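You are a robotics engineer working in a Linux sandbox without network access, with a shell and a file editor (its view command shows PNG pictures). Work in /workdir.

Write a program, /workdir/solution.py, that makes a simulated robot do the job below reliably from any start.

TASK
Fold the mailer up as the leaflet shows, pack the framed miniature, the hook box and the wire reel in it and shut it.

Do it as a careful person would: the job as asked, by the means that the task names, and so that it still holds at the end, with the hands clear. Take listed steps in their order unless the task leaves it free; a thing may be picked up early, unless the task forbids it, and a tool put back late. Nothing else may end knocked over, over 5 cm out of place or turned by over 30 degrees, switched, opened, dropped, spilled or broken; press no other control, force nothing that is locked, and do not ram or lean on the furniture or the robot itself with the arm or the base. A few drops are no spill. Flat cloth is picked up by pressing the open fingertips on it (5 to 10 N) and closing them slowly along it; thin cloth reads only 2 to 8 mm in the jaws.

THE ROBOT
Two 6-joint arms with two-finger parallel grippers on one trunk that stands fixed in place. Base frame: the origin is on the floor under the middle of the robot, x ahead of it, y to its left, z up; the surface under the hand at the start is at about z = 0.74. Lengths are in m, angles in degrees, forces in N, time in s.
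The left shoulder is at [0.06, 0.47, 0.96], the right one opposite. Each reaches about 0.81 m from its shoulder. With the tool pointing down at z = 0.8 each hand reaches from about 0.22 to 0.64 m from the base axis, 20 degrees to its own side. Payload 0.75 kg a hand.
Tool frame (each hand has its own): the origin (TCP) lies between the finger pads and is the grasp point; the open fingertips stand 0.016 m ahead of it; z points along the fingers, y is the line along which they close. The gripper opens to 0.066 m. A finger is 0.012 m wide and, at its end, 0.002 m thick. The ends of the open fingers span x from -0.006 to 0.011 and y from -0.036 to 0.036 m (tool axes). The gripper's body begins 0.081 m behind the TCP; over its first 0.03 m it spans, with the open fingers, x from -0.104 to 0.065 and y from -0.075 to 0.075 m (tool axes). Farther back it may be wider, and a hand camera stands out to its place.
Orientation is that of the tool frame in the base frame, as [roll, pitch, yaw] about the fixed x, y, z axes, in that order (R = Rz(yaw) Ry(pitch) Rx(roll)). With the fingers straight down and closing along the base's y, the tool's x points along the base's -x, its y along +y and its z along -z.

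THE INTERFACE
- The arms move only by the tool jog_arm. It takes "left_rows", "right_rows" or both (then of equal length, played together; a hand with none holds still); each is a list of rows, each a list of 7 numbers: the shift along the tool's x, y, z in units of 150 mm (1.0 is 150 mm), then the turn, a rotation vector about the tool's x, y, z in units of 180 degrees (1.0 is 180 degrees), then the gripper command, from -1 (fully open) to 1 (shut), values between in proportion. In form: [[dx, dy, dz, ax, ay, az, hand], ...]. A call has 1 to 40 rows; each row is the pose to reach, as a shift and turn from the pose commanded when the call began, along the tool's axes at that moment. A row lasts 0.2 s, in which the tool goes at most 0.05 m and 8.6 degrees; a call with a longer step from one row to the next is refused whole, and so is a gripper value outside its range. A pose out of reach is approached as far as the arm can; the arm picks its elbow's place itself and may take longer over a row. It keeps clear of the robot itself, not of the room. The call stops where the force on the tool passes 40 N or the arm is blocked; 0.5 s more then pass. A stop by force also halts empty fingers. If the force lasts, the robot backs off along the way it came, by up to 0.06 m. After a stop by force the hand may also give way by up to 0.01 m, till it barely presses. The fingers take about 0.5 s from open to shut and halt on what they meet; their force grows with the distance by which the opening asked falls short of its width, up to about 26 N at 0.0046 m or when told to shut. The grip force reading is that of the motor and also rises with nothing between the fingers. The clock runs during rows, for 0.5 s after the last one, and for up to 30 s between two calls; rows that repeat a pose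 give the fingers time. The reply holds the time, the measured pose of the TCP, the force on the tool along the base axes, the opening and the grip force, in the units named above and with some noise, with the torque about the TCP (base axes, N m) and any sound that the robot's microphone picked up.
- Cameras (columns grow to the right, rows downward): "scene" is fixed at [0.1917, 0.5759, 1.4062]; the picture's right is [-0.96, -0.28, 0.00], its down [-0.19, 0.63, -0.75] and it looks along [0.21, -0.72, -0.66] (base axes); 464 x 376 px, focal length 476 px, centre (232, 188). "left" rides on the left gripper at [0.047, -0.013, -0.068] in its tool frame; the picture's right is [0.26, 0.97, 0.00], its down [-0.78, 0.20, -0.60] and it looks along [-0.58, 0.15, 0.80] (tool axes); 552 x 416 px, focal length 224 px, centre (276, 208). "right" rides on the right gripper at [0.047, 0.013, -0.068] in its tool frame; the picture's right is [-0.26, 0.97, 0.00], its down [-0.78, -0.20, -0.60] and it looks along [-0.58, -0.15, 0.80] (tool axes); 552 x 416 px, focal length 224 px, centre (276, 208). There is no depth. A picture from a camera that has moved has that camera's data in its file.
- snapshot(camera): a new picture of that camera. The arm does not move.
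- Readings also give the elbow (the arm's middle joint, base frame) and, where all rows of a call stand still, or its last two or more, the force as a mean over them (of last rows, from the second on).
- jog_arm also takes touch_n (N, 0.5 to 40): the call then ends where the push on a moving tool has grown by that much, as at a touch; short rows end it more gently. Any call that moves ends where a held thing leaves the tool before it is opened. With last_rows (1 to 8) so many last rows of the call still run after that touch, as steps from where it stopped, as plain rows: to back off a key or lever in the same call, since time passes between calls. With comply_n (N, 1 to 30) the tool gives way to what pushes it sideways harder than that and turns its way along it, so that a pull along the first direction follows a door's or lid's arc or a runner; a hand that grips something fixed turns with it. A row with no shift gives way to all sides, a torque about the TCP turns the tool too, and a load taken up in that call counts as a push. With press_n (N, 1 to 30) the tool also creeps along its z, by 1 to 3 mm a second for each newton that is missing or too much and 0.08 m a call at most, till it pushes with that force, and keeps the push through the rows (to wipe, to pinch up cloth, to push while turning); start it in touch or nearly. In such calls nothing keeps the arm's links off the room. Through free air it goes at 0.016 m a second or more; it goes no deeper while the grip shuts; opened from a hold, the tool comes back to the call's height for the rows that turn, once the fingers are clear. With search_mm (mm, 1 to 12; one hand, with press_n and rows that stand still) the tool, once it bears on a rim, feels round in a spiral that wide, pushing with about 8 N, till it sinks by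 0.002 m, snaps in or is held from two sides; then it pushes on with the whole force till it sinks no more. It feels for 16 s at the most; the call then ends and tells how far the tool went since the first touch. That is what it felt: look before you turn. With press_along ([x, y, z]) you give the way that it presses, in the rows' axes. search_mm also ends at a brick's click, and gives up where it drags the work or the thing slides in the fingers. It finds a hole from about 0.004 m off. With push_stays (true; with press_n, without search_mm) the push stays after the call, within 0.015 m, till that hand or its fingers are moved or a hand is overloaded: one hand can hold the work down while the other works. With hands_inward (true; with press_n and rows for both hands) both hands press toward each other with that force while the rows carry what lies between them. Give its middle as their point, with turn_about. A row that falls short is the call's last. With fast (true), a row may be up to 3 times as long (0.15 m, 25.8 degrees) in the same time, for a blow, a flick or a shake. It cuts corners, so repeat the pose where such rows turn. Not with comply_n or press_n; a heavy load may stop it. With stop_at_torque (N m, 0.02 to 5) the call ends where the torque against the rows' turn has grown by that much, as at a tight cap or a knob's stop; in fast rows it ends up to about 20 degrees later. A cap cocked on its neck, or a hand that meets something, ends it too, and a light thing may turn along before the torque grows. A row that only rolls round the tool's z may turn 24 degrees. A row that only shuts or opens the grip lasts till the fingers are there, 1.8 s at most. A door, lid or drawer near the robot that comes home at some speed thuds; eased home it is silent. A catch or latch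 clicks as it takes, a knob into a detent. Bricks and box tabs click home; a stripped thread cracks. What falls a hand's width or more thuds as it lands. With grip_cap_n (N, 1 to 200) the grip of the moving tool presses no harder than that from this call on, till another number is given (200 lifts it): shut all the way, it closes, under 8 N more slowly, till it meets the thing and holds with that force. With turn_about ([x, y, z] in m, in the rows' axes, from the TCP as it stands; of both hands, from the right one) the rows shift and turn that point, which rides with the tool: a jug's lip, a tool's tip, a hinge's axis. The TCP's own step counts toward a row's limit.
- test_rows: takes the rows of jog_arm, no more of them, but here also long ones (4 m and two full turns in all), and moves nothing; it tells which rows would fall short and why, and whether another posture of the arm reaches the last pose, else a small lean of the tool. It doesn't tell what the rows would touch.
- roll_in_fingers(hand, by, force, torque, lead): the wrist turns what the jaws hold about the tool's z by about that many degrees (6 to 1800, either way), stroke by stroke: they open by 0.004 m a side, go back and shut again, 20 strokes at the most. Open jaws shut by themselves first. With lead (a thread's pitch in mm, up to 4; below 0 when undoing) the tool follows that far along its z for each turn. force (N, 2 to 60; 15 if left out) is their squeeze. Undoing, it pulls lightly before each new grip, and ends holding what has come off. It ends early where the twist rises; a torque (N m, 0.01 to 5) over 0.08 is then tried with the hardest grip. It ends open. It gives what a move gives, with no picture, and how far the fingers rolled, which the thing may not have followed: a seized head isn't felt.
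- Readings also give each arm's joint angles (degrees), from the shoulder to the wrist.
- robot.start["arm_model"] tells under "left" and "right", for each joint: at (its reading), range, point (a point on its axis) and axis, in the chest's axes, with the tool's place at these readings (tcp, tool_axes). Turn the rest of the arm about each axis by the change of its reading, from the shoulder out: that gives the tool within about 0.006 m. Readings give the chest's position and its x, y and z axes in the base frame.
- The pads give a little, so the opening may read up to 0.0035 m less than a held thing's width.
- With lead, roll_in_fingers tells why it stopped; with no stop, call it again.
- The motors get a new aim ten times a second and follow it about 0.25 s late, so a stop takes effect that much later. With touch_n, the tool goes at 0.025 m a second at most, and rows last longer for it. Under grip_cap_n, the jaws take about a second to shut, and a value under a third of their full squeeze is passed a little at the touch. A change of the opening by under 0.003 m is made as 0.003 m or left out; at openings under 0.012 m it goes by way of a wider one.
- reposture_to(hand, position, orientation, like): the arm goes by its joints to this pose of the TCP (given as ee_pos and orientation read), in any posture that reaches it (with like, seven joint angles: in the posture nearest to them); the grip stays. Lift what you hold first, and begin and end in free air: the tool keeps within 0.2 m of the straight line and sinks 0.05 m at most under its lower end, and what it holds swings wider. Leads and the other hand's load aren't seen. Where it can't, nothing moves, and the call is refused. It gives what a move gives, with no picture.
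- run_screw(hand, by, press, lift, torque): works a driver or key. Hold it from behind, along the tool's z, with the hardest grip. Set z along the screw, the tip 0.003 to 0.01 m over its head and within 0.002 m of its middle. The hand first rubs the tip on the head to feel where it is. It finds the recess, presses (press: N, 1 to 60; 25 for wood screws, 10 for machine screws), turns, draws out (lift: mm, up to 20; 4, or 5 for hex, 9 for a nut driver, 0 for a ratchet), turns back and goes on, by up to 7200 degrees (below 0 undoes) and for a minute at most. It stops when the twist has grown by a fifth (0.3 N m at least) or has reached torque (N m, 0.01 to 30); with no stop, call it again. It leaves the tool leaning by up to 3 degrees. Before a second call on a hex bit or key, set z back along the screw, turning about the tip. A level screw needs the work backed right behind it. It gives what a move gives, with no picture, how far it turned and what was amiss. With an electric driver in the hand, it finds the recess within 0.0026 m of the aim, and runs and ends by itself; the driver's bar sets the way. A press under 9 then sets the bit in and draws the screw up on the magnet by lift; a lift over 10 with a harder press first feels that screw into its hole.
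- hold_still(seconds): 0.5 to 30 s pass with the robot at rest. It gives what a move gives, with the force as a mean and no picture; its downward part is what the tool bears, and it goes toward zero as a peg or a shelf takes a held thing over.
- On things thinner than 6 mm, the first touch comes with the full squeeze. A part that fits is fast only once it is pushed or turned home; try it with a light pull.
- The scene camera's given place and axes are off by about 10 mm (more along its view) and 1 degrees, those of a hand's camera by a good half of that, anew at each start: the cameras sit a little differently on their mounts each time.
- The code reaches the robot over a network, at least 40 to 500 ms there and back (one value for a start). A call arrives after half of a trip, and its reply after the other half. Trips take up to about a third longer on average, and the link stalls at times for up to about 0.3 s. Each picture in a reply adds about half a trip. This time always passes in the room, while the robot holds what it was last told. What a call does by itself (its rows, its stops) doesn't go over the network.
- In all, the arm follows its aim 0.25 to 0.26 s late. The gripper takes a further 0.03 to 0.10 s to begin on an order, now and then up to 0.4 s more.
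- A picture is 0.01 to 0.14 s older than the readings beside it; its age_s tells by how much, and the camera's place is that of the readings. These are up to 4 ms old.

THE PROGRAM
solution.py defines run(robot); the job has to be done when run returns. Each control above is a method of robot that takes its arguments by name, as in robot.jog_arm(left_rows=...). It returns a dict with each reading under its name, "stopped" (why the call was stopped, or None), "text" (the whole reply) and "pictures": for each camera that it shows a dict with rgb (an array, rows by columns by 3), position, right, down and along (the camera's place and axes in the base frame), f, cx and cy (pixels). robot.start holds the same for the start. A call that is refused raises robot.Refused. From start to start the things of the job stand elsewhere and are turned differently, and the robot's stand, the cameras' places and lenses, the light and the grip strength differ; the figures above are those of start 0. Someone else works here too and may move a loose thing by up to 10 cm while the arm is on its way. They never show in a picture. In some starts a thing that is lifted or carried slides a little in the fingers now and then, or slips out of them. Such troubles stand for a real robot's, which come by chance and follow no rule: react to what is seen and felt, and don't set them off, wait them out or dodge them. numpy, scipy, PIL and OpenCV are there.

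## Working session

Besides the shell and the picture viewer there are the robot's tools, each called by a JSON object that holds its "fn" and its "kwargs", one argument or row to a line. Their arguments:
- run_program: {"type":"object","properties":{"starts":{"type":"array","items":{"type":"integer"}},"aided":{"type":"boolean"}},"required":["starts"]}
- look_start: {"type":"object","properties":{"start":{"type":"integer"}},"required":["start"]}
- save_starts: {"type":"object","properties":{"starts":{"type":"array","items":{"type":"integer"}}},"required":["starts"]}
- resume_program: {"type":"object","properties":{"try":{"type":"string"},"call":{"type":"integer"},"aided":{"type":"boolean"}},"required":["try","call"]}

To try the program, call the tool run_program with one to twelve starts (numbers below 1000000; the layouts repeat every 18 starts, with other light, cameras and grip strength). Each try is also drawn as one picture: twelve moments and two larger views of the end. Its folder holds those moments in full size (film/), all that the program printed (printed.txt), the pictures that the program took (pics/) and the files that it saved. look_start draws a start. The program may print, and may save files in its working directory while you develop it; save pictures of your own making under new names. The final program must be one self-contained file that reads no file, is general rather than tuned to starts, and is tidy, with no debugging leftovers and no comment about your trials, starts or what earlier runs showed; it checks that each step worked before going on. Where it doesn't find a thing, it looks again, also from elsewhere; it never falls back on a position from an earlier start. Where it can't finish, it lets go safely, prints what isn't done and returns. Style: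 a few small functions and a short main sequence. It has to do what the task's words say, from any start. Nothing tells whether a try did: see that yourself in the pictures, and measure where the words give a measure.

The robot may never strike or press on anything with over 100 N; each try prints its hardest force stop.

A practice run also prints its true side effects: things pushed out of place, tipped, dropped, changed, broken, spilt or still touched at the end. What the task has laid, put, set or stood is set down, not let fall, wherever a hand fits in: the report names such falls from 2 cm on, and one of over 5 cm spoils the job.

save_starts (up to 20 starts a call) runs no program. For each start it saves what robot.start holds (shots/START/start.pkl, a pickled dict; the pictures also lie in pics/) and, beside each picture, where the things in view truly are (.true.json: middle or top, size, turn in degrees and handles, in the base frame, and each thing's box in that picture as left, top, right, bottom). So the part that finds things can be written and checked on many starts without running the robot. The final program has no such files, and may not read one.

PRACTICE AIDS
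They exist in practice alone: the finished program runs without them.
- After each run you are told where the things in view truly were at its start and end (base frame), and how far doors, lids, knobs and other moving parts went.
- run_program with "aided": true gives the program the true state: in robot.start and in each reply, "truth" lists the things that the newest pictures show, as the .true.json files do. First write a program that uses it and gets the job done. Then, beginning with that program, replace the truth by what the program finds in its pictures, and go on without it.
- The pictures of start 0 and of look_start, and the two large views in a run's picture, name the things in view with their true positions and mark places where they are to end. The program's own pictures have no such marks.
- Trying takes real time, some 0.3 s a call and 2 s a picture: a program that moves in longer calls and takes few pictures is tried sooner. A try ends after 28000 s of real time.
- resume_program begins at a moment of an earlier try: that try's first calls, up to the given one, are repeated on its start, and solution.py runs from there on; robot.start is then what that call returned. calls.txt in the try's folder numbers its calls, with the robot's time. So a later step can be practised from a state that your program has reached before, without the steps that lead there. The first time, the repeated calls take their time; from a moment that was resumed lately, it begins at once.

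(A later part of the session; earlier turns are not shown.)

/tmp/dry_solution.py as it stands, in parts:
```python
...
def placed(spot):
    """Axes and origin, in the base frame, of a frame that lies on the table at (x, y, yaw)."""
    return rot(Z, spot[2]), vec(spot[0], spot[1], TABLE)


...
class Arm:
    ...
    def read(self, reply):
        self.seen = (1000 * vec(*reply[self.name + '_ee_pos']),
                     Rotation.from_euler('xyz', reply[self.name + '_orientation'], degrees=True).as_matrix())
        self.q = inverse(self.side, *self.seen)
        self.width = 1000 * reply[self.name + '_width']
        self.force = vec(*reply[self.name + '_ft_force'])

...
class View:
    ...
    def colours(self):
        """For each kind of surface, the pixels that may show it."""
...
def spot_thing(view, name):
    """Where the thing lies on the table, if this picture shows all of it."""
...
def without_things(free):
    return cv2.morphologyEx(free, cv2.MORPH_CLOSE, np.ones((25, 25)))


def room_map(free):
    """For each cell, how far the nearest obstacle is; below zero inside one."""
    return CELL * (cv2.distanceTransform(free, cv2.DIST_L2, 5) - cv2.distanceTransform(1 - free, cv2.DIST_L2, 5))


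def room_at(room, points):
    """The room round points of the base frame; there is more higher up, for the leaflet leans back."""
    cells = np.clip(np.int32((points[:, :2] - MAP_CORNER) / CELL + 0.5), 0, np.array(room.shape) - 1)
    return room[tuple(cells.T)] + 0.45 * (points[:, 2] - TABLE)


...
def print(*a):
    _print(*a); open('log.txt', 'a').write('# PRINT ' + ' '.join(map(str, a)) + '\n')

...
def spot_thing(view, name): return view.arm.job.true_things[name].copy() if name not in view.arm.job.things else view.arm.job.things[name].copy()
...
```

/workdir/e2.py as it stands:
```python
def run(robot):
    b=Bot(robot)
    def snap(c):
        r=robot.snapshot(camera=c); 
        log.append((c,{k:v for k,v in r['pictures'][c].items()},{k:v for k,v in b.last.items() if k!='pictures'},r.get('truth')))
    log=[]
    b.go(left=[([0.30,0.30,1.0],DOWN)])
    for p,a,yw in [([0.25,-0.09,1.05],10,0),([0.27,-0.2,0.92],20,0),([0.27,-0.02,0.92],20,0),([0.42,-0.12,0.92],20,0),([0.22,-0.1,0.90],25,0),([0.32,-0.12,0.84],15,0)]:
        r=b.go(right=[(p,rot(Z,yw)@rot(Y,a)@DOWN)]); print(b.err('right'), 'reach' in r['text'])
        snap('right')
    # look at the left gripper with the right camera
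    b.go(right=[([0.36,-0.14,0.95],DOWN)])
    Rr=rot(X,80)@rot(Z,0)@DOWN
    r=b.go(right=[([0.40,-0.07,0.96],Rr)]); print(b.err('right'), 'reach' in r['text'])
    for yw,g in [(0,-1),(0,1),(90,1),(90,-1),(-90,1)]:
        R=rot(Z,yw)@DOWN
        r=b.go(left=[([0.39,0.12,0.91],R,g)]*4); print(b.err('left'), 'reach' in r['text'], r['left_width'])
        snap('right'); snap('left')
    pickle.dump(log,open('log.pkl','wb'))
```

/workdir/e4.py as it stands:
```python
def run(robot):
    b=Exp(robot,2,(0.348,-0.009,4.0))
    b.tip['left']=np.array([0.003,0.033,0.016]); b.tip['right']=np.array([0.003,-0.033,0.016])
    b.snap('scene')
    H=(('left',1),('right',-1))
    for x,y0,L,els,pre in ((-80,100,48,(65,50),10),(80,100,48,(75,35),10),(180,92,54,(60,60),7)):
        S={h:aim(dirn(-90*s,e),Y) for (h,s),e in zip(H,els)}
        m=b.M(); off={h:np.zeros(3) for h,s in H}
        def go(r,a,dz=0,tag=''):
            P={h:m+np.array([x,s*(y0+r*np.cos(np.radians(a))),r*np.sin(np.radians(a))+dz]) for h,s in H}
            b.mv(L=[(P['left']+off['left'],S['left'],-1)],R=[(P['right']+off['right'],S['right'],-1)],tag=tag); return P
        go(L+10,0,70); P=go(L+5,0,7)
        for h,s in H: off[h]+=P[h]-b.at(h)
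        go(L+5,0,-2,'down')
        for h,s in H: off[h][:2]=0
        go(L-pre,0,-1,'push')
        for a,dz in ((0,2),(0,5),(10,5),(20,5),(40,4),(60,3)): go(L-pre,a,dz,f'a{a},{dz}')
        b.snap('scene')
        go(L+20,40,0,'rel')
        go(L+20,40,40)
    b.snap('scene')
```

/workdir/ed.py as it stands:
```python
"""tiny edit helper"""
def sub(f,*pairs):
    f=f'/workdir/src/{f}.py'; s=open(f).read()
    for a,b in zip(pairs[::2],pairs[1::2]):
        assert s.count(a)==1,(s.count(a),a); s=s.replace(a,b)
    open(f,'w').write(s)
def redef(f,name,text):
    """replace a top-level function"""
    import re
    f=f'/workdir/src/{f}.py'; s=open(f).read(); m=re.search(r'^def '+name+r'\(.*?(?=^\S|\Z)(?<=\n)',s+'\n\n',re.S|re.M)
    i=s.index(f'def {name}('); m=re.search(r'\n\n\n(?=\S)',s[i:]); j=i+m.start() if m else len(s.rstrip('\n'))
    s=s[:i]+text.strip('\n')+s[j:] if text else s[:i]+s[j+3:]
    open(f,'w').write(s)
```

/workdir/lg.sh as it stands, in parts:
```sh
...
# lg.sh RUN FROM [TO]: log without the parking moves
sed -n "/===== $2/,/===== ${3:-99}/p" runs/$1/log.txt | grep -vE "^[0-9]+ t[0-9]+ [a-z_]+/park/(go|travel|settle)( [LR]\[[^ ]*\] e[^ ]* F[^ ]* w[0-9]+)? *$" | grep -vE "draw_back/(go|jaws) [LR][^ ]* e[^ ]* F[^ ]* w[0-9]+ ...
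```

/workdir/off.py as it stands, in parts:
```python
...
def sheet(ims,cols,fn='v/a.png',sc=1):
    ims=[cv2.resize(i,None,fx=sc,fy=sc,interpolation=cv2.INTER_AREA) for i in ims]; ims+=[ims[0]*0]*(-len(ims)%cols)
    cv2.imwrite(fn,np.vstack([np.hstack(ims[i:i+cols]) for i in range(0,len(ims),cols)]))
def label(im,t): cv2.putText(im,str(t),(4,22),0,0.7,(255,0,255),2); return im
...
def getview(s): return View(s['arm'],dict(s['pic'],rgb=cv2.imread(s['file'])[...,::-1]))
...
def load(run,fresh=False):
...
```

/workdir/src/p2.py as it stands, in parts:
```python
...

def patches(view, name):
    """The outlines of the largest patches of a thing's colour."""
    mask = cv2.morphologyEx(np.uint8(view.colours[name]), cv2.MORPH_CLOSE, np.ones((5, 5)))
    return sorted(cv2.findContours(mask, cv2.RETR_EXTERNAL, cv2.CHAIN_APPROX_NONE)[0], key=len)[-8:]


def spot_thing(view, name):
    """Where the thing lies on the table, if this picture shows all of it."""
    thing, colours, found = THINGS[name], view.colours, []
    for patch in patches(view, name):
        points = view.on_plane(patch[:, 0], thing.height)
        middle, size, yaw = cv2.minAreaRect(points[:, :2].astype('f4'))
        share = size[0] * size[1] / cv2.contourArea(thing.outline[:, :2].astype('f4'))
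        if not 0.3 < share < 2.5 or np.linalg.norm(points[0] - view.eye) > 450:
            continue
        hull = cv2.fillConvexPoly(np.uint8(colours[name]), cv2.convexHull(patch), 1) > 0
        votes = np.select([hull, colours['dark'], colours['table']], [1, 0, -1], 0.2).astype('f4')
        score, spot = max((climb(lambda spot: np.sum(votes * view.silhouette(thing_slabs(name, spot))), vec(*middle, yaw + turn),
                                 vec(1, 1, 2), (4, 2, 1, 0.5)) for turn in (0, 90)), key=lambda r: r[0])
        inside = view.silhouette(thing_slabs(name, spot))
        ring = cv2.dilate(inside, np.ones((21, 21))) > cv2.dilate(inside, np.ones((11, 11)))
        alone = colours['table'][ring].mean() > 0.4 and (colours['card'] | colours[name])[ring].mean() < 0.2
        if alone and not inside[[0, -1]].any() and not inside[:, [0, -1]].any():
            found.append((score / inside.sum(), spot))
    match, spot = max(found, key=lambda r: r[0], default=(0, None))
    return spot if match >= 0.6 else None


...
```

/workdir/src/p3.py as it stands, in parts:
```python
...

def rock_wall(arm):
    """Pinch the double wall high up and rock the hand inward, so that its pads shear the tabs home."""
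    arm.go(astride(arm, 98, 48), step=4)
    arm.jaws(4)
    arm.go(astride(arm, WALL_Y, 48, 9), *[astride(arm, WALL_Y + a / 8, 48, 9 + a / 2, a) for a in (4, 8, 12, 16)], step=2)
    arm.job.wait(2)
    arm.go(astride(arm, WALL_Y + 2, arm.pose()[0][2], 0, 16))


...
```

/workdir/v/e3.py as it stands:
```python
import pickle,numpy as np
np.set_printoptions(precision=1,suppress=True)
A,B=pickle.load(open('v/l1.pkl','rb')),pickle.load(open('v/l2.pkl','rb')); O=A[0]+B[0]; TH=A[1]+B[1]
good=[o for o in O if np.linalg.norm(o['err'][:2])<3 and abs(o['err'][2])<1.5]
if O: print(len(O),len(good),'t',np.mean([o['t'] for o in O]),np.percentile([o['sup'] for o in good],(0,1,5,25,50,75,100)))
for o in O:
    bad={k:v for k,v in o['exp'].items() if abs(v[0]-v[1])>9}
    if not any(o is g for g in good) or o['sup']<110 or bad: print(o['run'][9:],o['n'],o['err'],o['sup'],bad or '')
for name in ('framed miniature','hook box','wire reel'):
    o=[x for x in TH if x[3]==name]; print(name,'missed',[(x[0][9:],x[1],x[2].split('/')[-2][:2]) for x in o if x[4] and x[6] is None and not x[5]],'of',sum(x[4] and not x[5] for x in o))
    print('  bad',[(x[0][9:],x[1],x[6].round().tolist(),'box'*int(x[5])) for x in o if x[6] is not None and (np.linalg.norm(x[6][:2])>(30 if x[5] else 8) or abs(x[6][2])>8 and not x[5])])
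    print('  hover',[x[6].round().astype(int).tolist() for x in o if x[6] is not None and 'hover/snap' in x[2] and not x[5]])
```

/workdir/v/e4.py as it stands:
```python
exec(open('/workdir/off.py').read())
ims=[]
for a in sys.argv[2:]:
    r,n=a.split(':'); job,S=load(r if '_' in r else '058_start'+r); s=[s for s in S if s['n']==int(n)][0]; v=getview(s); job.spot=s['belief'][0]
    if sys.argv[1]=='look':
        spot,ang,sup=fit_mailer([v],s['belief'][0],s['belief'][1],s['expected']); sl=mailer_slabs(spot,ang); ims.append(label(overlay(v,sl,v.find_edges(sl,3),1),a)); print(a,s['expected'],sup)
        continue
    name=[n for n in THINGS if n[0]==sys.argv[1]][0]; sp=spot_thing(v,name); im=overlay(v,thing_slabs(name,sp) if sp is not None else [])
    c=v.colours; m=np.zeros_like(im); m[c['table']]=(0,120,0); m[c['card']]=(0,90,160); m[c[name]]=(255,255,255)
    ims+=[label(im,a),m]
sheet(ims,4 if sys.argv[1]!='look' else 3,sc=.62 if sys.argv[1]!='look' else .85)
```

```bash
cd /workdir && for r in runs/065_* runs/064_*; do echo $r; sed -n '/===== 6/,/===== 7/p' $r/log.txt | grep -E "rock_wall/(go|jaws)|click|press_wall_top/go" | sed -E 's/^[0-9]+ t[0-9]+ //; s/[A-Z]\[[-0-9]*,[-0-9]*,[-0-9]*,[-0-9]*,[-0-9]*\]//g; s/roll_wall\///; s/stopped in row.*measured one/STOP/; s/rock_wall/rk/; s/ (Lfe|Rfe|Lbe|Rbe|front|back)=[0-9]+//g' | awk '{printf "%s | ", $0} /rk\/go/{n++; if(n%3==0) print ""} END{print ""}' | sed -E 's/ e\[[^ ]*\]//g; s/ +/ /g' | cut -c1-330; done | head -90
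```

```text
runs/065_start108
rk/go L[-3,100,45] F[2,-4,-3] w15 | rk/jaws L[-4,100,45] F[3,-4,0] w8 Li=111 | rk/go L[-4,101,43] F[-1,3,14] w12 !heard: click, click Lt=80 Li=100 | rk/go L[-2,101,44] F[-1,3,0] w12 | 
rk/go R[-2,-100,46] F[0,1,2] w16 !STOP Ri=102 | rk/go R[-3,-100,47] F[0,-1,-2] w16 | rk/jaws R[-3,-99,48] F[0,0,0] w9 | rk/go R[-3,-100,45] F[1,-1,15] w12 !heard: click, click Ri=99 Rt=81 Ro=90 | 
rk/go R[-2,-99,47] F[1,3,0] w12 | 
runs/065_start109
rk/go L[-3,99,46] F[1,-3,-1] w14 !STOP Lt=70 Li=106 | rk/go L[-3,99,47] F[-1,2,-2] w15 | rk/jaws L[-2,100,48] F[-2,3,0] w8 Lt=68 Li=112 | rk/go L[-2,101,46] F[-2,3,18] w12 !heard: click, click Lt=89 Li=91 | 
rk/go L[-2,101,47] F[0,0,-1] w12 | rk/go R[-4,-98,39] F[1,1,0] w16 !STOP Ri=100 Rt=70 | rk/go R[-5,-99,44] F[0,2,-4] w14 Ri=100 Rt=72 | 
rk/jaws R[-4,-100,45] F[0,3,0] w8 Ri=111 Rt=69 | rk/go R[-7,-103,38] F[-2,-3,8] w13 !heard: click, click Ri=94 Rt=86 | rk/go R[-2,-101,41] F[-1,-1,2] w13 | 
runs/065_start113
rk/go L[-4,98,44] F[4,-8,-5] w14 Ro=4 | rk/jaws L[-5,100,44] F[2,-6,0] w9 Li=110 | rk/go L[-8,106,35] F[-3,7,8] w14 !heard: click, click Ro=1 Lt=80 Li=100 | rk/go L[-2,102,39] F[0,5,2] w13 | 
rk/go R[-3,-98,37] F[0,1,0] w15 !STOP Ri=109 Rt=70 | rk/go R[-2,-100,46] F[3,4,-2] w15 | rk/jaws R[-3,-100,47] F[2,5,-1] w8 | rk/go R[-3,-101,45] F[0,-2,14] w12 !heard: click, click Ri=100 Rt=80 Ro=90 | 
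rk/go R[-3,-101,46] F[-1,-2,1] w12 | 
runs/065_start115
rk/go L[-3,98,36] F[1,0,1] w15 !STOP Li=104 | rk/go L[-3,100,45] F[2,-4,-4] w15 | rk/jaws L[-4,100,46] F[1,-3,0] w8 | rk/go L[-3,102,44] F[-2,3,17] w12 !heard: click, click Lt=87 Lo=90 Li=94 | 
rk/go L[-3,101,46] F[-2,3,1] w12 | rk/go R[-3,-99,35] F[0,0,0] w15 !STOP Rt=70 Ri=109 | rk/go R[-4,-101,45] F[1,1,-2] w15 | 
rk/jaws R[-4,-102,45] F[-1,0,0] w8 Rt=71 | rk/go R[-4,-103,44] F[-2,-4,16] w13 !heard: click, click Rt=88 Ri=93 Ro=90 | rk/go R[-2,-102,45] F[-1,-4,1] w13 | 
runs/065_start117
rk/go L[-2,99,29] F[1,0,1] w15 !STOP Lt=70 Li=108 | rk/go L[-3,100,45] F[1,-6,-3] w15 | rk/jaws L[-3,101,46] F[2,-5,0] w8 Li=111 | rk/go L[-3,102,44] F[-1,5,17] w12 !heard: click, click Lo=90 Lt=80 Li=100 | 
rk/go L[-3,102,46] F[-2,5,-1] w12 | rk/go R[-3,-98,34] F[1,0,-1] w15 !STOP Ri=98 | rk/go R[-7,-98,42] F[2,6,-7] w15 Lt=82 Li=98 | 
rk/jaws R[-6,-100,42] F[1,4,1] w9 Ri=111 Rt=69 | rk/go R[-9,-103,36] F[-2,-5,6] w13 !heard: click, click Ri=100 Rt=81 | rk/go R[-3,-101,39] F[-5,-8,5] w12 | 
runs/065_start118
rk/go L[-2,98,35] F[1,-3,0] w15 !STOP Lt=74 Li=105 | rk/go L[-3,100,45] F[2,-4,-3] w15 | rk/jaws L[-4,100,46] F[1,-4,0] w9 | rk/go L[-4,102,43] F[-1,2,15] w13 !heard: click, click Lt=80 Li=101 | 
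rk/go L[-3,101,44] F[-2,3,0] w12 | rk/go R[-5,-97,42] F[2,6,-7] w14 | rk/jaws R[-6,-99,42] F[3,8,-1] w9 Ri=105 Rt=75 | rk/go R[-9,-104,35] F[-4,-5,7] w13 !heard: click, click Ri=100 Rt=80 Ro=90 | 
rk/go R[-3,-101,35] F[-2,-8,5] w13 | 
runs/065_start120
rk/go L[-3,100,45] F[3,-4,-4] w15 | rk/jaws L[-4,100,46] F[1,-4,0] w9 Li=110 | rk/go L[-4,101,44] F[-2,2,14] w13 !heard: click, click Lt=80 Li=101 | rk/go L[-3,101,45] F[-3,4,0] w13 | 
rk/go R[-2,-98,46] F[1,5,-2] w15 | rk/jaws R[-3,-98,46] F[1,5,0] w8 Ri=111 | rk/go R[-3,-100,44] F[0,-2,15] w12 !heard: click, click Ri=100 Rt=80 | rk/go R[-3,-100,46] F[0,-1,0] w12 | 

runs/065_start122
rk/go L[-5,100,46] F[0,0,0] w13 !STOP Lt=73 Li=98 Ro=2 | rk/go L[-4,99,45] F[-3,5,0] w13 | rk/jaws L[-3,100,45] F[-4,4,2] w12 Lt=71 Li=102 | rk/go L[-7,103,37] F[-2,5,12] w13 Lo=90 Lt=79 Ro=1 | 
rk/wait L[-7,103,37] F[-2,3,12] w13 R[29,-98,27] F[-1,0,10] w2 !heard: click, click | rk/go L[-3,102,39] F[-2,5,1] w13 | rk/go R[-6,-97,43] F[1,8,-6] w16 Lt=81 Ri=96 Rt=75 | rk/jaws R[-6,-98,44] F[1,8,-5] w12 Ri=103 Rt=71 | rk/go R[-8,-103,35] F[-1,-4,6] w13 !heard: click, click Ri=99 Rt=81 Ro=90 | 
rk/go R[-4,-102,35] F[-3,-9,6] w13 | 
runs/065_start124
rk/go L[-3,98,40] F[0,-1,0] w15 !STOP Lt=70 Li=100 | rk/go L[-3,99,45] F[2,-4,-4] w15 Li=98 | rk/jaws L[-4,99,46] F[2,-2,0] w11 Li=104 | rk/go L[-5,103,40] F[-1,3,12] w13 !heard: click, click Lt=81 Lo=90 Li=100 | 
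rk/go L[-2,102,41] F[-1,3,1] w13 | rk/go R[-4,-99,43] F[0,0,0] w15 !STOP Ri=103 | rk/go R[-2,-98,47] F[-1,0,-3] w15 | 
rk/jaws R[-2,-99,47] F[0,-1,0] w9 Ro=90 | rk/go R[-2,-100,46] F[-1,-2,16] w12 !heard: click, click Ri=96 Rt=84 | rk/go R[-2,-99,47] F[-1,-1,0] w12 | 
runs/065_start36
rk/go L[-4,100,45] F[2,-4,-3] w15 | rk/jaws L[-4,100,45] F[3,-6,0] w8 | rk/go L[-4,101,44] F[-2,2,15] w12 !heard: click, click Lt=80 Li=100 | rk/go L[-3,101,45] F[-1,2,0] w12 | 
rk/go R[-5,-98,42] F[2,8,-7] w16 Ri=97 | rk/jaws R[-5,-101,42] F[2,8,-6] w9 Ri=106 | rk/go R[-6,-104,37] F[-2,-6,8] w12 !heard: click, click Ri=100 Rt=80 Ro=90 | rk/go R[-1,-101,41] F[-1,-5,4] w11 | 

runs/065_start4
rk/go L[-1,97,25] F[1,0,0] w15 !STOP | rk/go L[-5,97,44] F[3,-6,-4] w14 Lt=67 Li=102 | rk/jaws L[-5,99,44] F[4,-6,0] w8 Li=112 | rk/go L[-5,101,41] F[-1,1,13] w12 | 
rk/go L[-5,101,42] F[-2,2,0] w12 | rk/go L[-4,98,46] F[3,-5,-4] w14 Lt=59 | rk/jaws L[-4,100,47] F[2,-4,-1] w8 Lt=62 Li=118 | rk/go L[-4,101,44] F[-2,3,13] w12 !heard: click, click Lt=80 Li=100 | 
rk/go L[-2,100,46] F[0,-1,-1] w12 | rk/go R[-5,-97,43] F[1,9,-7] w16 Ri=95 Rt=76 | rk/jaws R[-6,-98,44] F[1,8,-4] w13 Ri=101 Rt=72 | rk/go R[-8,-105,34] F[-1,-4,6] w14 !heard: click, click Rt=80 | 
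rk/go R[-2,-103,34] F[-2,-10,6] w14 | 
runs/065_start8
rk/go L[-3,99,45] F[3,-8,-6] w15 Li=96 Ro=5 | rk/jaws L[-4,102,44] F[3,-7,-6] w9 Lt=70 Li=110 | rk/go L[-7,107,34] F[-4,6,6] w14 !heard: click, click Lt=80 Li=100 Ro=2 | rk/go L[-1,103,38] F[-3,9,2] w13 | 
rk/go R[-3,-99,35] F[0,-1,1] w15 !STOP Ri=100 Rt=80 | rk/go R[-4,-98,46] F[1,3,-3] w15 !heard: click, click | rk/jaws R[-5,-99,47] F[-1,1,-1] w9 | rk/go R[-5,-99,44] F[0,0,15] w12 | 
rk/go R[-4,-99,46] F[-1,-1,0] w12 | 
runs/064_start11
bend/go L[-9,106,33] F[-2,5,6] w14 !heard: click, click Lt=80 Li=100 Ro=2 | bend/go R[-3,-101,44] F[0,-2,14] w13 !heard: click, click Ri=100 Rt=80 | 
runs/064_start13
bend/go L[-5,102,41] F[-1,3,12] w12 !heard: click, click Lt=88 Li=93 | bend/go R[-4,-101,45] F[-1,-3,15] w12 !heard: click, click Rt=84 Ri=97 | 
runs/064_start14
bend/go L[-5,103,42] F[-4,3,17] w12 !heard: click, click Lt=80 Li=100 | bend/go R[-3,-102,43] F[-3,-5,15] w12 !heard: click, click Ri=100 Rt=80 | 
runs/064_start15
bend/go L[-8,103,39] F[-4,5,12] w13 !heard: click, click Lt=80 Li=101 | bend/go R[-6,-105,36] F[-2,-4,8] w13 !heard: click, click Rt=80 Ri=100 | 
runs/064_start17
roll_side_wall/press_wall_top/go L[0,102,74] F[-2,4,2] w0 | roll_side_wall/press_wall_top/go L[1,100,67] F[3,0,16] w0 Lt=79 Li=100 | roll_side_walls/roll_side_wall/wait L[1,101,67] F[3,-1,17] w0 R[31,-101,25] F[1,-1,9] w2 !heard: click, click | bend/jaws R[-3,-101,45] F[1,4,-3] w9 !heard: click, click Ri=100 Rt=80 | 
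runs/064_start2
bend/go L[-5,102,41] F[-1,2,12] w13 !heard: click, click Lt=80 Li=101 | bend/go R[-5,-100,45] F[-1,-2,15] w12 !heard: click, click Ri=100 Rt=80 Ro=90 | 
runs/064_start3
bend/go L[-3,102,45] F[-1,3,16] w12 !heard: click, click Lt=80 Li=100 | bend/go R[-4,-100,43] F[-1,-2,14] w12 !heard: click, click Ri=97 Rt=83 | 
runs/064_start36
bend/go L[-7,106,34] F[-4,6,8] w13 !heard: click, click Lo=90 Lt=80 Li=100 Ro=3 | bend/go R[-6,-104,36] F[-2,-6,8] w12 !heard: click, click Ri=100 Rt=81 Ro=90 | 
runs/064_start4

runs/064_start45
bend/go L[-6,106,33] F[-2,5,6] w14 !heard: click, click Lt=80 Li=101 Ro=2 | bend/go R[-8,-102,38] F[0,-2,6] w13 !heard: click, click Rt=80 Ro=90 Ri=100 | 
runs/064_start6
bend/go L[-3,101,46] F[0,4,16] w12 !heard: click, click Lo=90 Lt=86 Li=94 | bend/go R[-3,-101,44] F[-1,-2,15] w12 !heard: click, click Ri=95 Rt=86 | 
runs/064_start8
```

```bash
cd /workdir && cp -r src src_065 && export OMP_NUM_THREADS=1 && python3 - <<'E'
from ed import *
redef('p2','patches','''
def patches(view, name):
    """The outlines of the largest patches of a thing's colour; by glare and shade, parts of it may have the card's."""
    for pixels in view.colours[name], view.colours[name] | view.colours['card']:
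        mask = cv2.morphologyEx(np.uint8(pixels), cv2.MORPH_CLOSE, np.ones((5, 5)))
        yield from sorted(cv2.findContours(mask, cv2.RETR_EXTERNAL, cv2.CHAIN_APPROX_NONE)[0], key=len)[-8:]
''')
sub('p2',"""        if alone and not inside[[0, -1]].any() and not inside[:, [0, -1]].any():
""","""        whole = not inside[[0, -1]].any() and not inside[:, [0, -1]].any()
        if alone and whole and colours[name][inside > 0].mean() > 0.1:
""")
E
R=($(ls -d runs/06[45]_* | xargs -n1 basename)); (NL=1 python3 v/e2.py v/l1.pkl ${R[@]:0:12} & NL=1 python3 v/e2.py v/l2.pkl ${R[@]:12} ; wait) 2>&1 | tail -5; python3 v/e3.py | cut -c1-2500
```

```text
framed miniature missed [('15', 29, 'su'), ('15', 38, 'su'), ('15', 86, 'su'), ('15', 110, 'su'), ('2', 17, 'su'), ('2', 29, 'su'), ('2', 38, 'su'), ('2', 62, 'ov'), ('3', 32, 'su'), ('3', 68, 'ov'), ('45', 17, 'su'), ('45', 29, 'su'), ('45', 32, 'su'), ('108', 65, 'ov'), ('108', 68, 'ov'), ('113', 38, 'su'), ('115', 59, 'ov'), ('115', 490, 'se'), ('117', 17, 'su'), ('117', 29, 'su'), ('117', 32, 'su'), ('118', 23, 'su'), ('118', 62, 'ov'), ('120', 35, 'su'), ('120', 38, 'su'), ('120', 44, 'su'), ('120', 83, 'su'), ('120', 89, 'su'), ('120', 110, 'su'), ('124', 32, 'su')] of 207
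  bad [('11', 74, [175.0, -439.0, 75.0], ''), ('13', 101, [4.0, 14.0, -1.0], ''), ('17', 68, [-7.0, 6.0, 1.0], ''), ('3', 95, [2.0, 14.0, 2.0], ''), ('3', 104, [-2.0, 10.0, 3.0], ''), ('3', 110, [-2.0, 10.0, 1.0], ''), ('108', 104, [2.0, 8.0, -1.0], ''), ('113', 74, [225.0, -430.0, -72.0], ''), ('115', 38, [232.0, -273.0, -69.0], ''), ('117', 110, [-0.0, 9.0, 12.0], ''), ('120', 104, [1.0, 8.0, 3.0], '')]
  hover [[-2, -1, 0], [-2, 4, 0], [1, 0, 1], [2, 0, 0], [0, -1, 0], [-1, -1, -1], [-6, 5, 0], [0, 1, 0], [-2, -3, 1], [-3, 3, 0], [-3, 3, 1], [-3, 2, 0], [-3, 2, 0], [-3, 3, 2], [-4, 2, 2], [2, 0, -1], [-6, 2, 2], [-3, 2, 0], [1, 2, 0], [2, -1, -1], [-2, 0, 0], [-2, 2, 1], [0, 1, -2], [2, 1, 0], [-2, 1, 1], [1, -1, 0], [1, -1, 0], [1, -1, -1], [0, -1, -1], [1, -1, -1], [1, -1, 0], [1, -1, -1], [0, -1, -1], [1, -1, -1], [1, -1, -1], [0, -1, -1], [1, -1, 0], [0, -1, -1], [0, -1, -1], [1, -1, -1], [1, -1, -1], [1, -1, -1], [1, -1, -1], [1, -1, -1], [0, -1, -1], [0, -1, 0], [1, -1, -1], [1, -1, -1], [-2, 3, -1], [-3, 2, 1], [3, -2, -2], [0, 1, 0]]
hook box missed [('11', 77, 'su'), ('13', 26, 'su'), ('13', 44, 'su'), ('13', 80, 'su'), ('13', 83, 'su'), ('13', 86, 'su'), ('14', 11, 'ov'), ('14', 83, 'su'), ('14', 89, 'su'), ('15', 80, 'su'), ('15', 607, 'ov'), ('17', 8, 'ov'), ('2', 77, 'su'), ('3', 8, 'ov'), ('3', 74, 'su'), ('3', 77, 'su'), ('36', 71, 'su'), ('36', 83, 'su'), ('36', 86, 'su'), ('36', 89, 'su'), ('36', 95, 'su'), ('4', 8, 'ov'), ('6', 71, 'su'), ('8', 11, 'ov'), ('8', 77, 'su'), ('108', 83, 'su'), ('108', 86, 'su'), ('108', 89, 'su'), ('109', 53, 'su'), ('109', 71, 'su'), ('109', 92, 'su'), ('109', 101, 'su'), ('115', 44, 'su'), ('115', 77, 'su'), ('118', 86, 'su'), ('118', 528, 'se'), ('122', 11, 'ov'), ('122', 83, 'su'), ('124', 29, 'su'), ('124', 83, 'su'),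 ('124', 86, 'su'), ('124', 89, 'su'), ('36', 83, 'su'), ('36', 86, 'su'), ('36', 89, 'su'), ('36', 95, 'su'), ('4', 8, 'ov'), ('8', 11, 'ov'), ('8', 77, 'su')] of 239
  bad [('36', 50, [-1.0, 3.0, -13.0], '')]
  hover [[0, 0, 0], [1, -1, 1], [-2, -1, -1], [1, 1, 0], [0, 0, 0], [3, 4, 1], [3, 3, -1], [2, 3, 0], [2, 3, 0], [2, 2, 0], [1, -1, 0], [4, 1, 1], [3, 1, 0], [3, 1, 1], [2, 1, 1], [3, 0, 1], [3, 1, 0], [3, 0, 1], [3, 0, 0], [2, 0, 0], [3, 1, 0], [3, 0, 0], [2, 0, 0], [3, 1, 0], [2, 0, 0], [2, 0, 0], [2, 0, 0], [3, 0, 0], [3, 0, 0], [2, 0, 0], [3, 0, 0], [3, 0, 0], [3, 0, 0], [3, 0, -1], [3, 1, 1], [2, 1, 1], [-4, 0, -1], [2, 2, 1], [1, 1, 1], [-3, -1, 0], [-4, -2, 0], [2, 0, 0], [-3, -3, -1], [-3, 0, 0], [-3, -1, 0], [1, -1, 1], [2, -1, 0], [-1, 1, 0], [-1, 2, -2], [-1, 1, -1], [2, 1, 0], [2, 1, 1], [2, 2, 1], [2, 1, 0], [2, 1, 0], [2, 2, 0], [-2, -1, 0], [-3, -1, -1]]
wire reel missed [('11', 496, 'ho'), ('13', 74, 'su'), ('13', 77, 'su'), ('14', 5, 'ov'), ('14', 83, 'su'), ('15', 53, 'su'), ('15', 83, 'su'), ('15', 86, 'su'), ('15', 92, 'su'), ('15', 618, 'ho'), ('17', 71, 'su'), ('17', 86, 'su'), ('17', 509, 'ho'), ('17', 539, 'ho'), ('36', 29, 'su'), ('36', 44, 'su'), ('36', 83, 'su'), ('36', 86, 'su'), ('36', 89, 'su'), ('4', 74, 'su'), ('4', 77, 'su'), ('45', 53, 'su'), ('45', 83, 'su'), ('45', 86, 'su'), ('45', 92, 'su'), ('6', 74, 'su'), ('6', 77, 'su'), ('8', 35, 'su'), ('8', 50, 'su'), ('8', 83, 'su'), ('8', 86, 'su'), ('8', 89, 'su'), ('108', 29, 'su'), ('108', 35, 'su'), ('108', 83, 'su'), ('108', 86, 'su'), ('108', 89, 'su'), ('108', 501, 'ho'), ('109', 77, 'su'), ('109', 83, 'su'), ('113', 35, 'su'), ('113', 47, 'su'), ('113', 56, 'su'), ('113', 83, 'su'), ('113', 86, 'su'), ('115', 56, 'su'), ('115', 83, 'su'), ('115', 522, 'ho'), ('117', 53, 'su'),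 ('117', 83, 'su'), ('117', 86, 'su'), ('118', 83, 'su'), ('120', 74, 'su'), ('120', 77, 'su'), ('122', 83, 'su'), ('124', 8, 'ov'), ('36', 29, 'su'), ('36', 44, 'su'), ('36', 83, 'su'), ('36', 86, 'su'), ('36', 89, 'su'), ('36', 533, 'se'), ('36', 541, 'ho'), ('36', 554, 'se'), ('36', 562, 'ho'), ('36', 579, 'se'), ('36', 587, 'ho'), ('4', 74, 'su'), ('4', 77, 'su'), ('4', 608, 'ho'), ('8', 35, 'su'), ('8', 50, 'su'), ('8', 83, 'su'), ('8', 86, 'su'), ('8', 89, 'su'), ('8', 489, 'ho')] of 297
  bad [('8', 53, [-6.0, 7.0, 0.0], '')]
  hover [[-1, 0, 0], [2, -2, 0], [1, -1, 0], [-2, -2, 0], [-3, -1, 0], [1, 0, 0], [0, 0, 0], [1, 3, 0], [1, 3, 0], [-1, 2, 0], [1, 1, 0], [0, 0, 0], [3, 1, 0], [2, -1, 0], [-3, 1, 0], [-5, -1, 0], [1, 3, 0], [0, 2, 0], [0, 0, 0], [-3, 0, 0], [-2, -1, 0], [-4, 0, 0], [-1, 2, 0], [-2, -1, 0], [-3, -2, 0], [-1, -1, 0], [-2, 1, 0], [-2, -1, 0], [1, -2, 0], [-2, 1, 0], [0, -1, 0], [-4, 0, 0], [2, 2, 0], [3, 0, 0], [1, 2, 0], [1, 0, 0], [-2, 0, 0], [-3, -1, 0]]
```

```bash
cd /workdir && export OMP_NUM_THREADS=1 && python3 v/e4.py f 064_start11:74 065_start113:74 065_start115:38 065_start115:490 && cp v/a.png v/b.png && python3 v/e4.py w 065_start36:533 065_start36:541 065_start36:554 065_start108:501
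```

```text
(no output)
```

View /workdir/v/b.png

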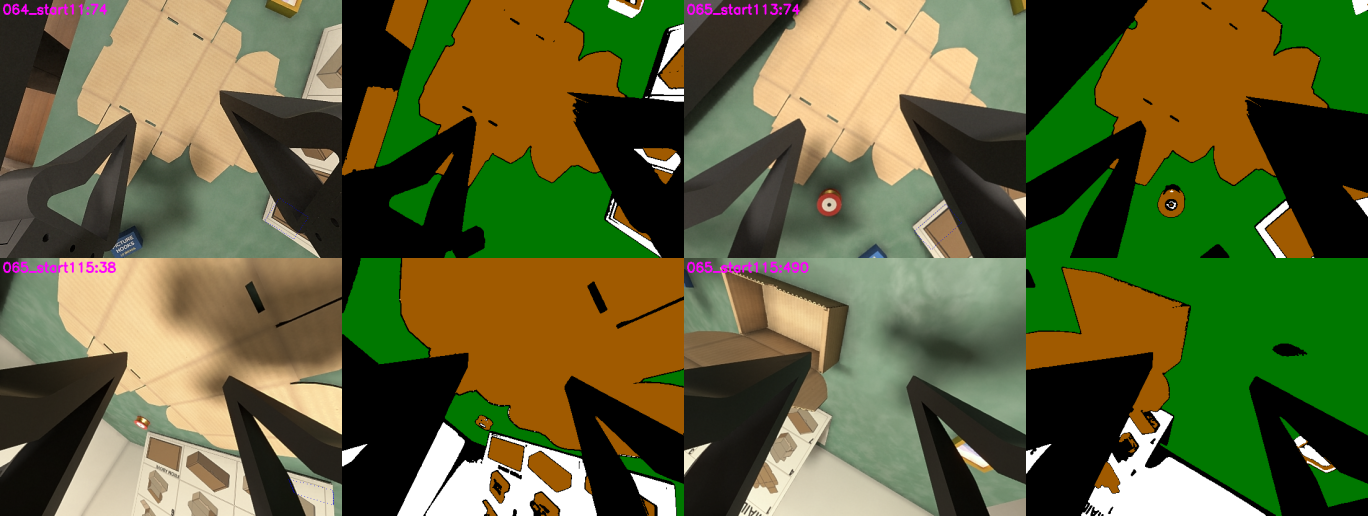

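View /workdir/v/a.png

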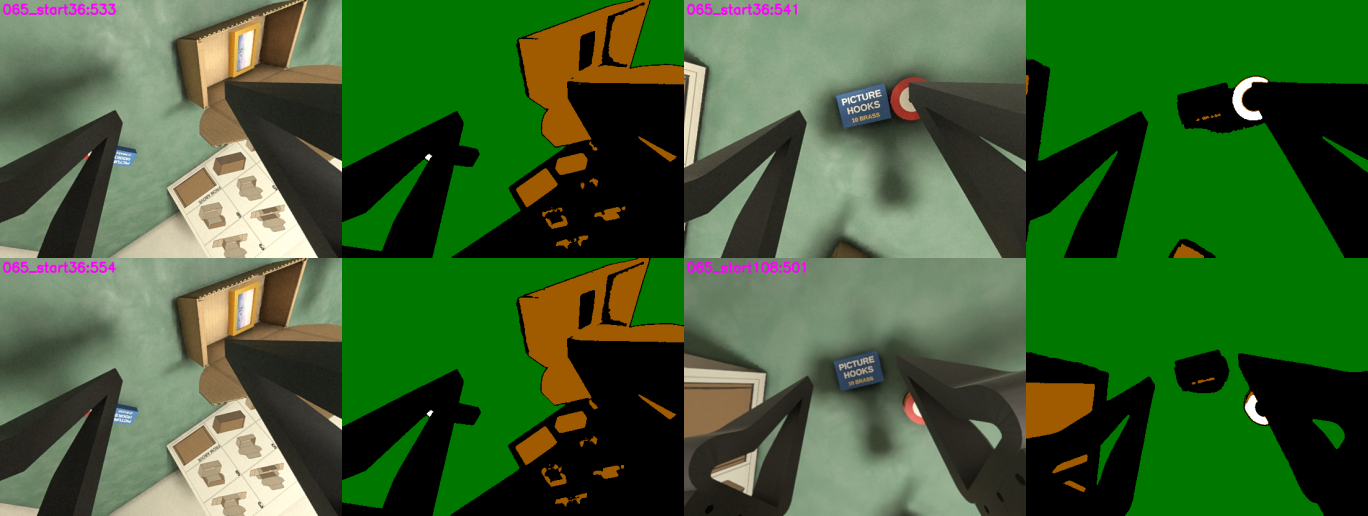

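```bash
cd /workdir && export OMP_NUM_THREADS=1 && cat > v/e10.py <<'E'
exec(open('/workdir/off.py').read())
name='framed miniature'
for r,n in (('064_start11',74),('065_start113',74),('065_start115',38)):
    job,S=load(r); s=[s for s in S if s['n']==n][0]; sp=spot_thing(getview(s),name); room=room_map(without_things(job.table))
    print(r,sp,room_at(room,placed(sp)[1][None]))
ims=[]
for r in sorted(glob.glob('runs/06[45]_*')):
    job,S=load(r[5:]); room=room_map(without_things(job.table))
    print(r[5:],[int(room_at(room,placed(sp)[1][None])[0]) for sp in job.things.values()],end='; ')
    im=np.dstack([job.table*120+without_things(job.table)*120]*3).astype('u1')[::-1,::-1].copy(); ims.append(label(im,r[14:]))
sheet(ims,4)
E
python3 v/e10.py
```

```text
064_start11 [ 734.7 -156.9  -14.3] [-20.]
065_start113 [ 639.5 -177.9   85.4] [-28.]
065_start115 [682.4  78.9  10.3] [-45.6]
064_start11 [119, 289, 308]; 064_start13 [98, 265, 260]; 064_start14 [101, 180, 215]; 064_start15 [176, 200, 221]; 064_start17 [228, 129, 88]; 064_start2 [203, 240, 126]; 064_start3 [183, 160, 222]; 064_start36 [159, 140, 229]; 064_start4 [228, 187, 302]; 064_start45 [280, 130, 197]; 064_start6 [256, 163, 68]; 064_start8 [165, 184, 207]; 065_start108 [158, 139, 228]; 065_start109 [199, 193, 427]; 065_start113 [235, 108, 193]; 065_start115 [216, 224, 72]; 065_start117 [276, 127, 197]; 065_start118 [112, 281, 264]; 065_start120 [263, 200, 252]; 065_start122 [105, 180, 215]; 065_start124 [165, 200, 150]; 065_start36 [159, 140, 229]; 065_start4 [228, 187, 302]; 065_start8 [166, 184, 205]; 
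```

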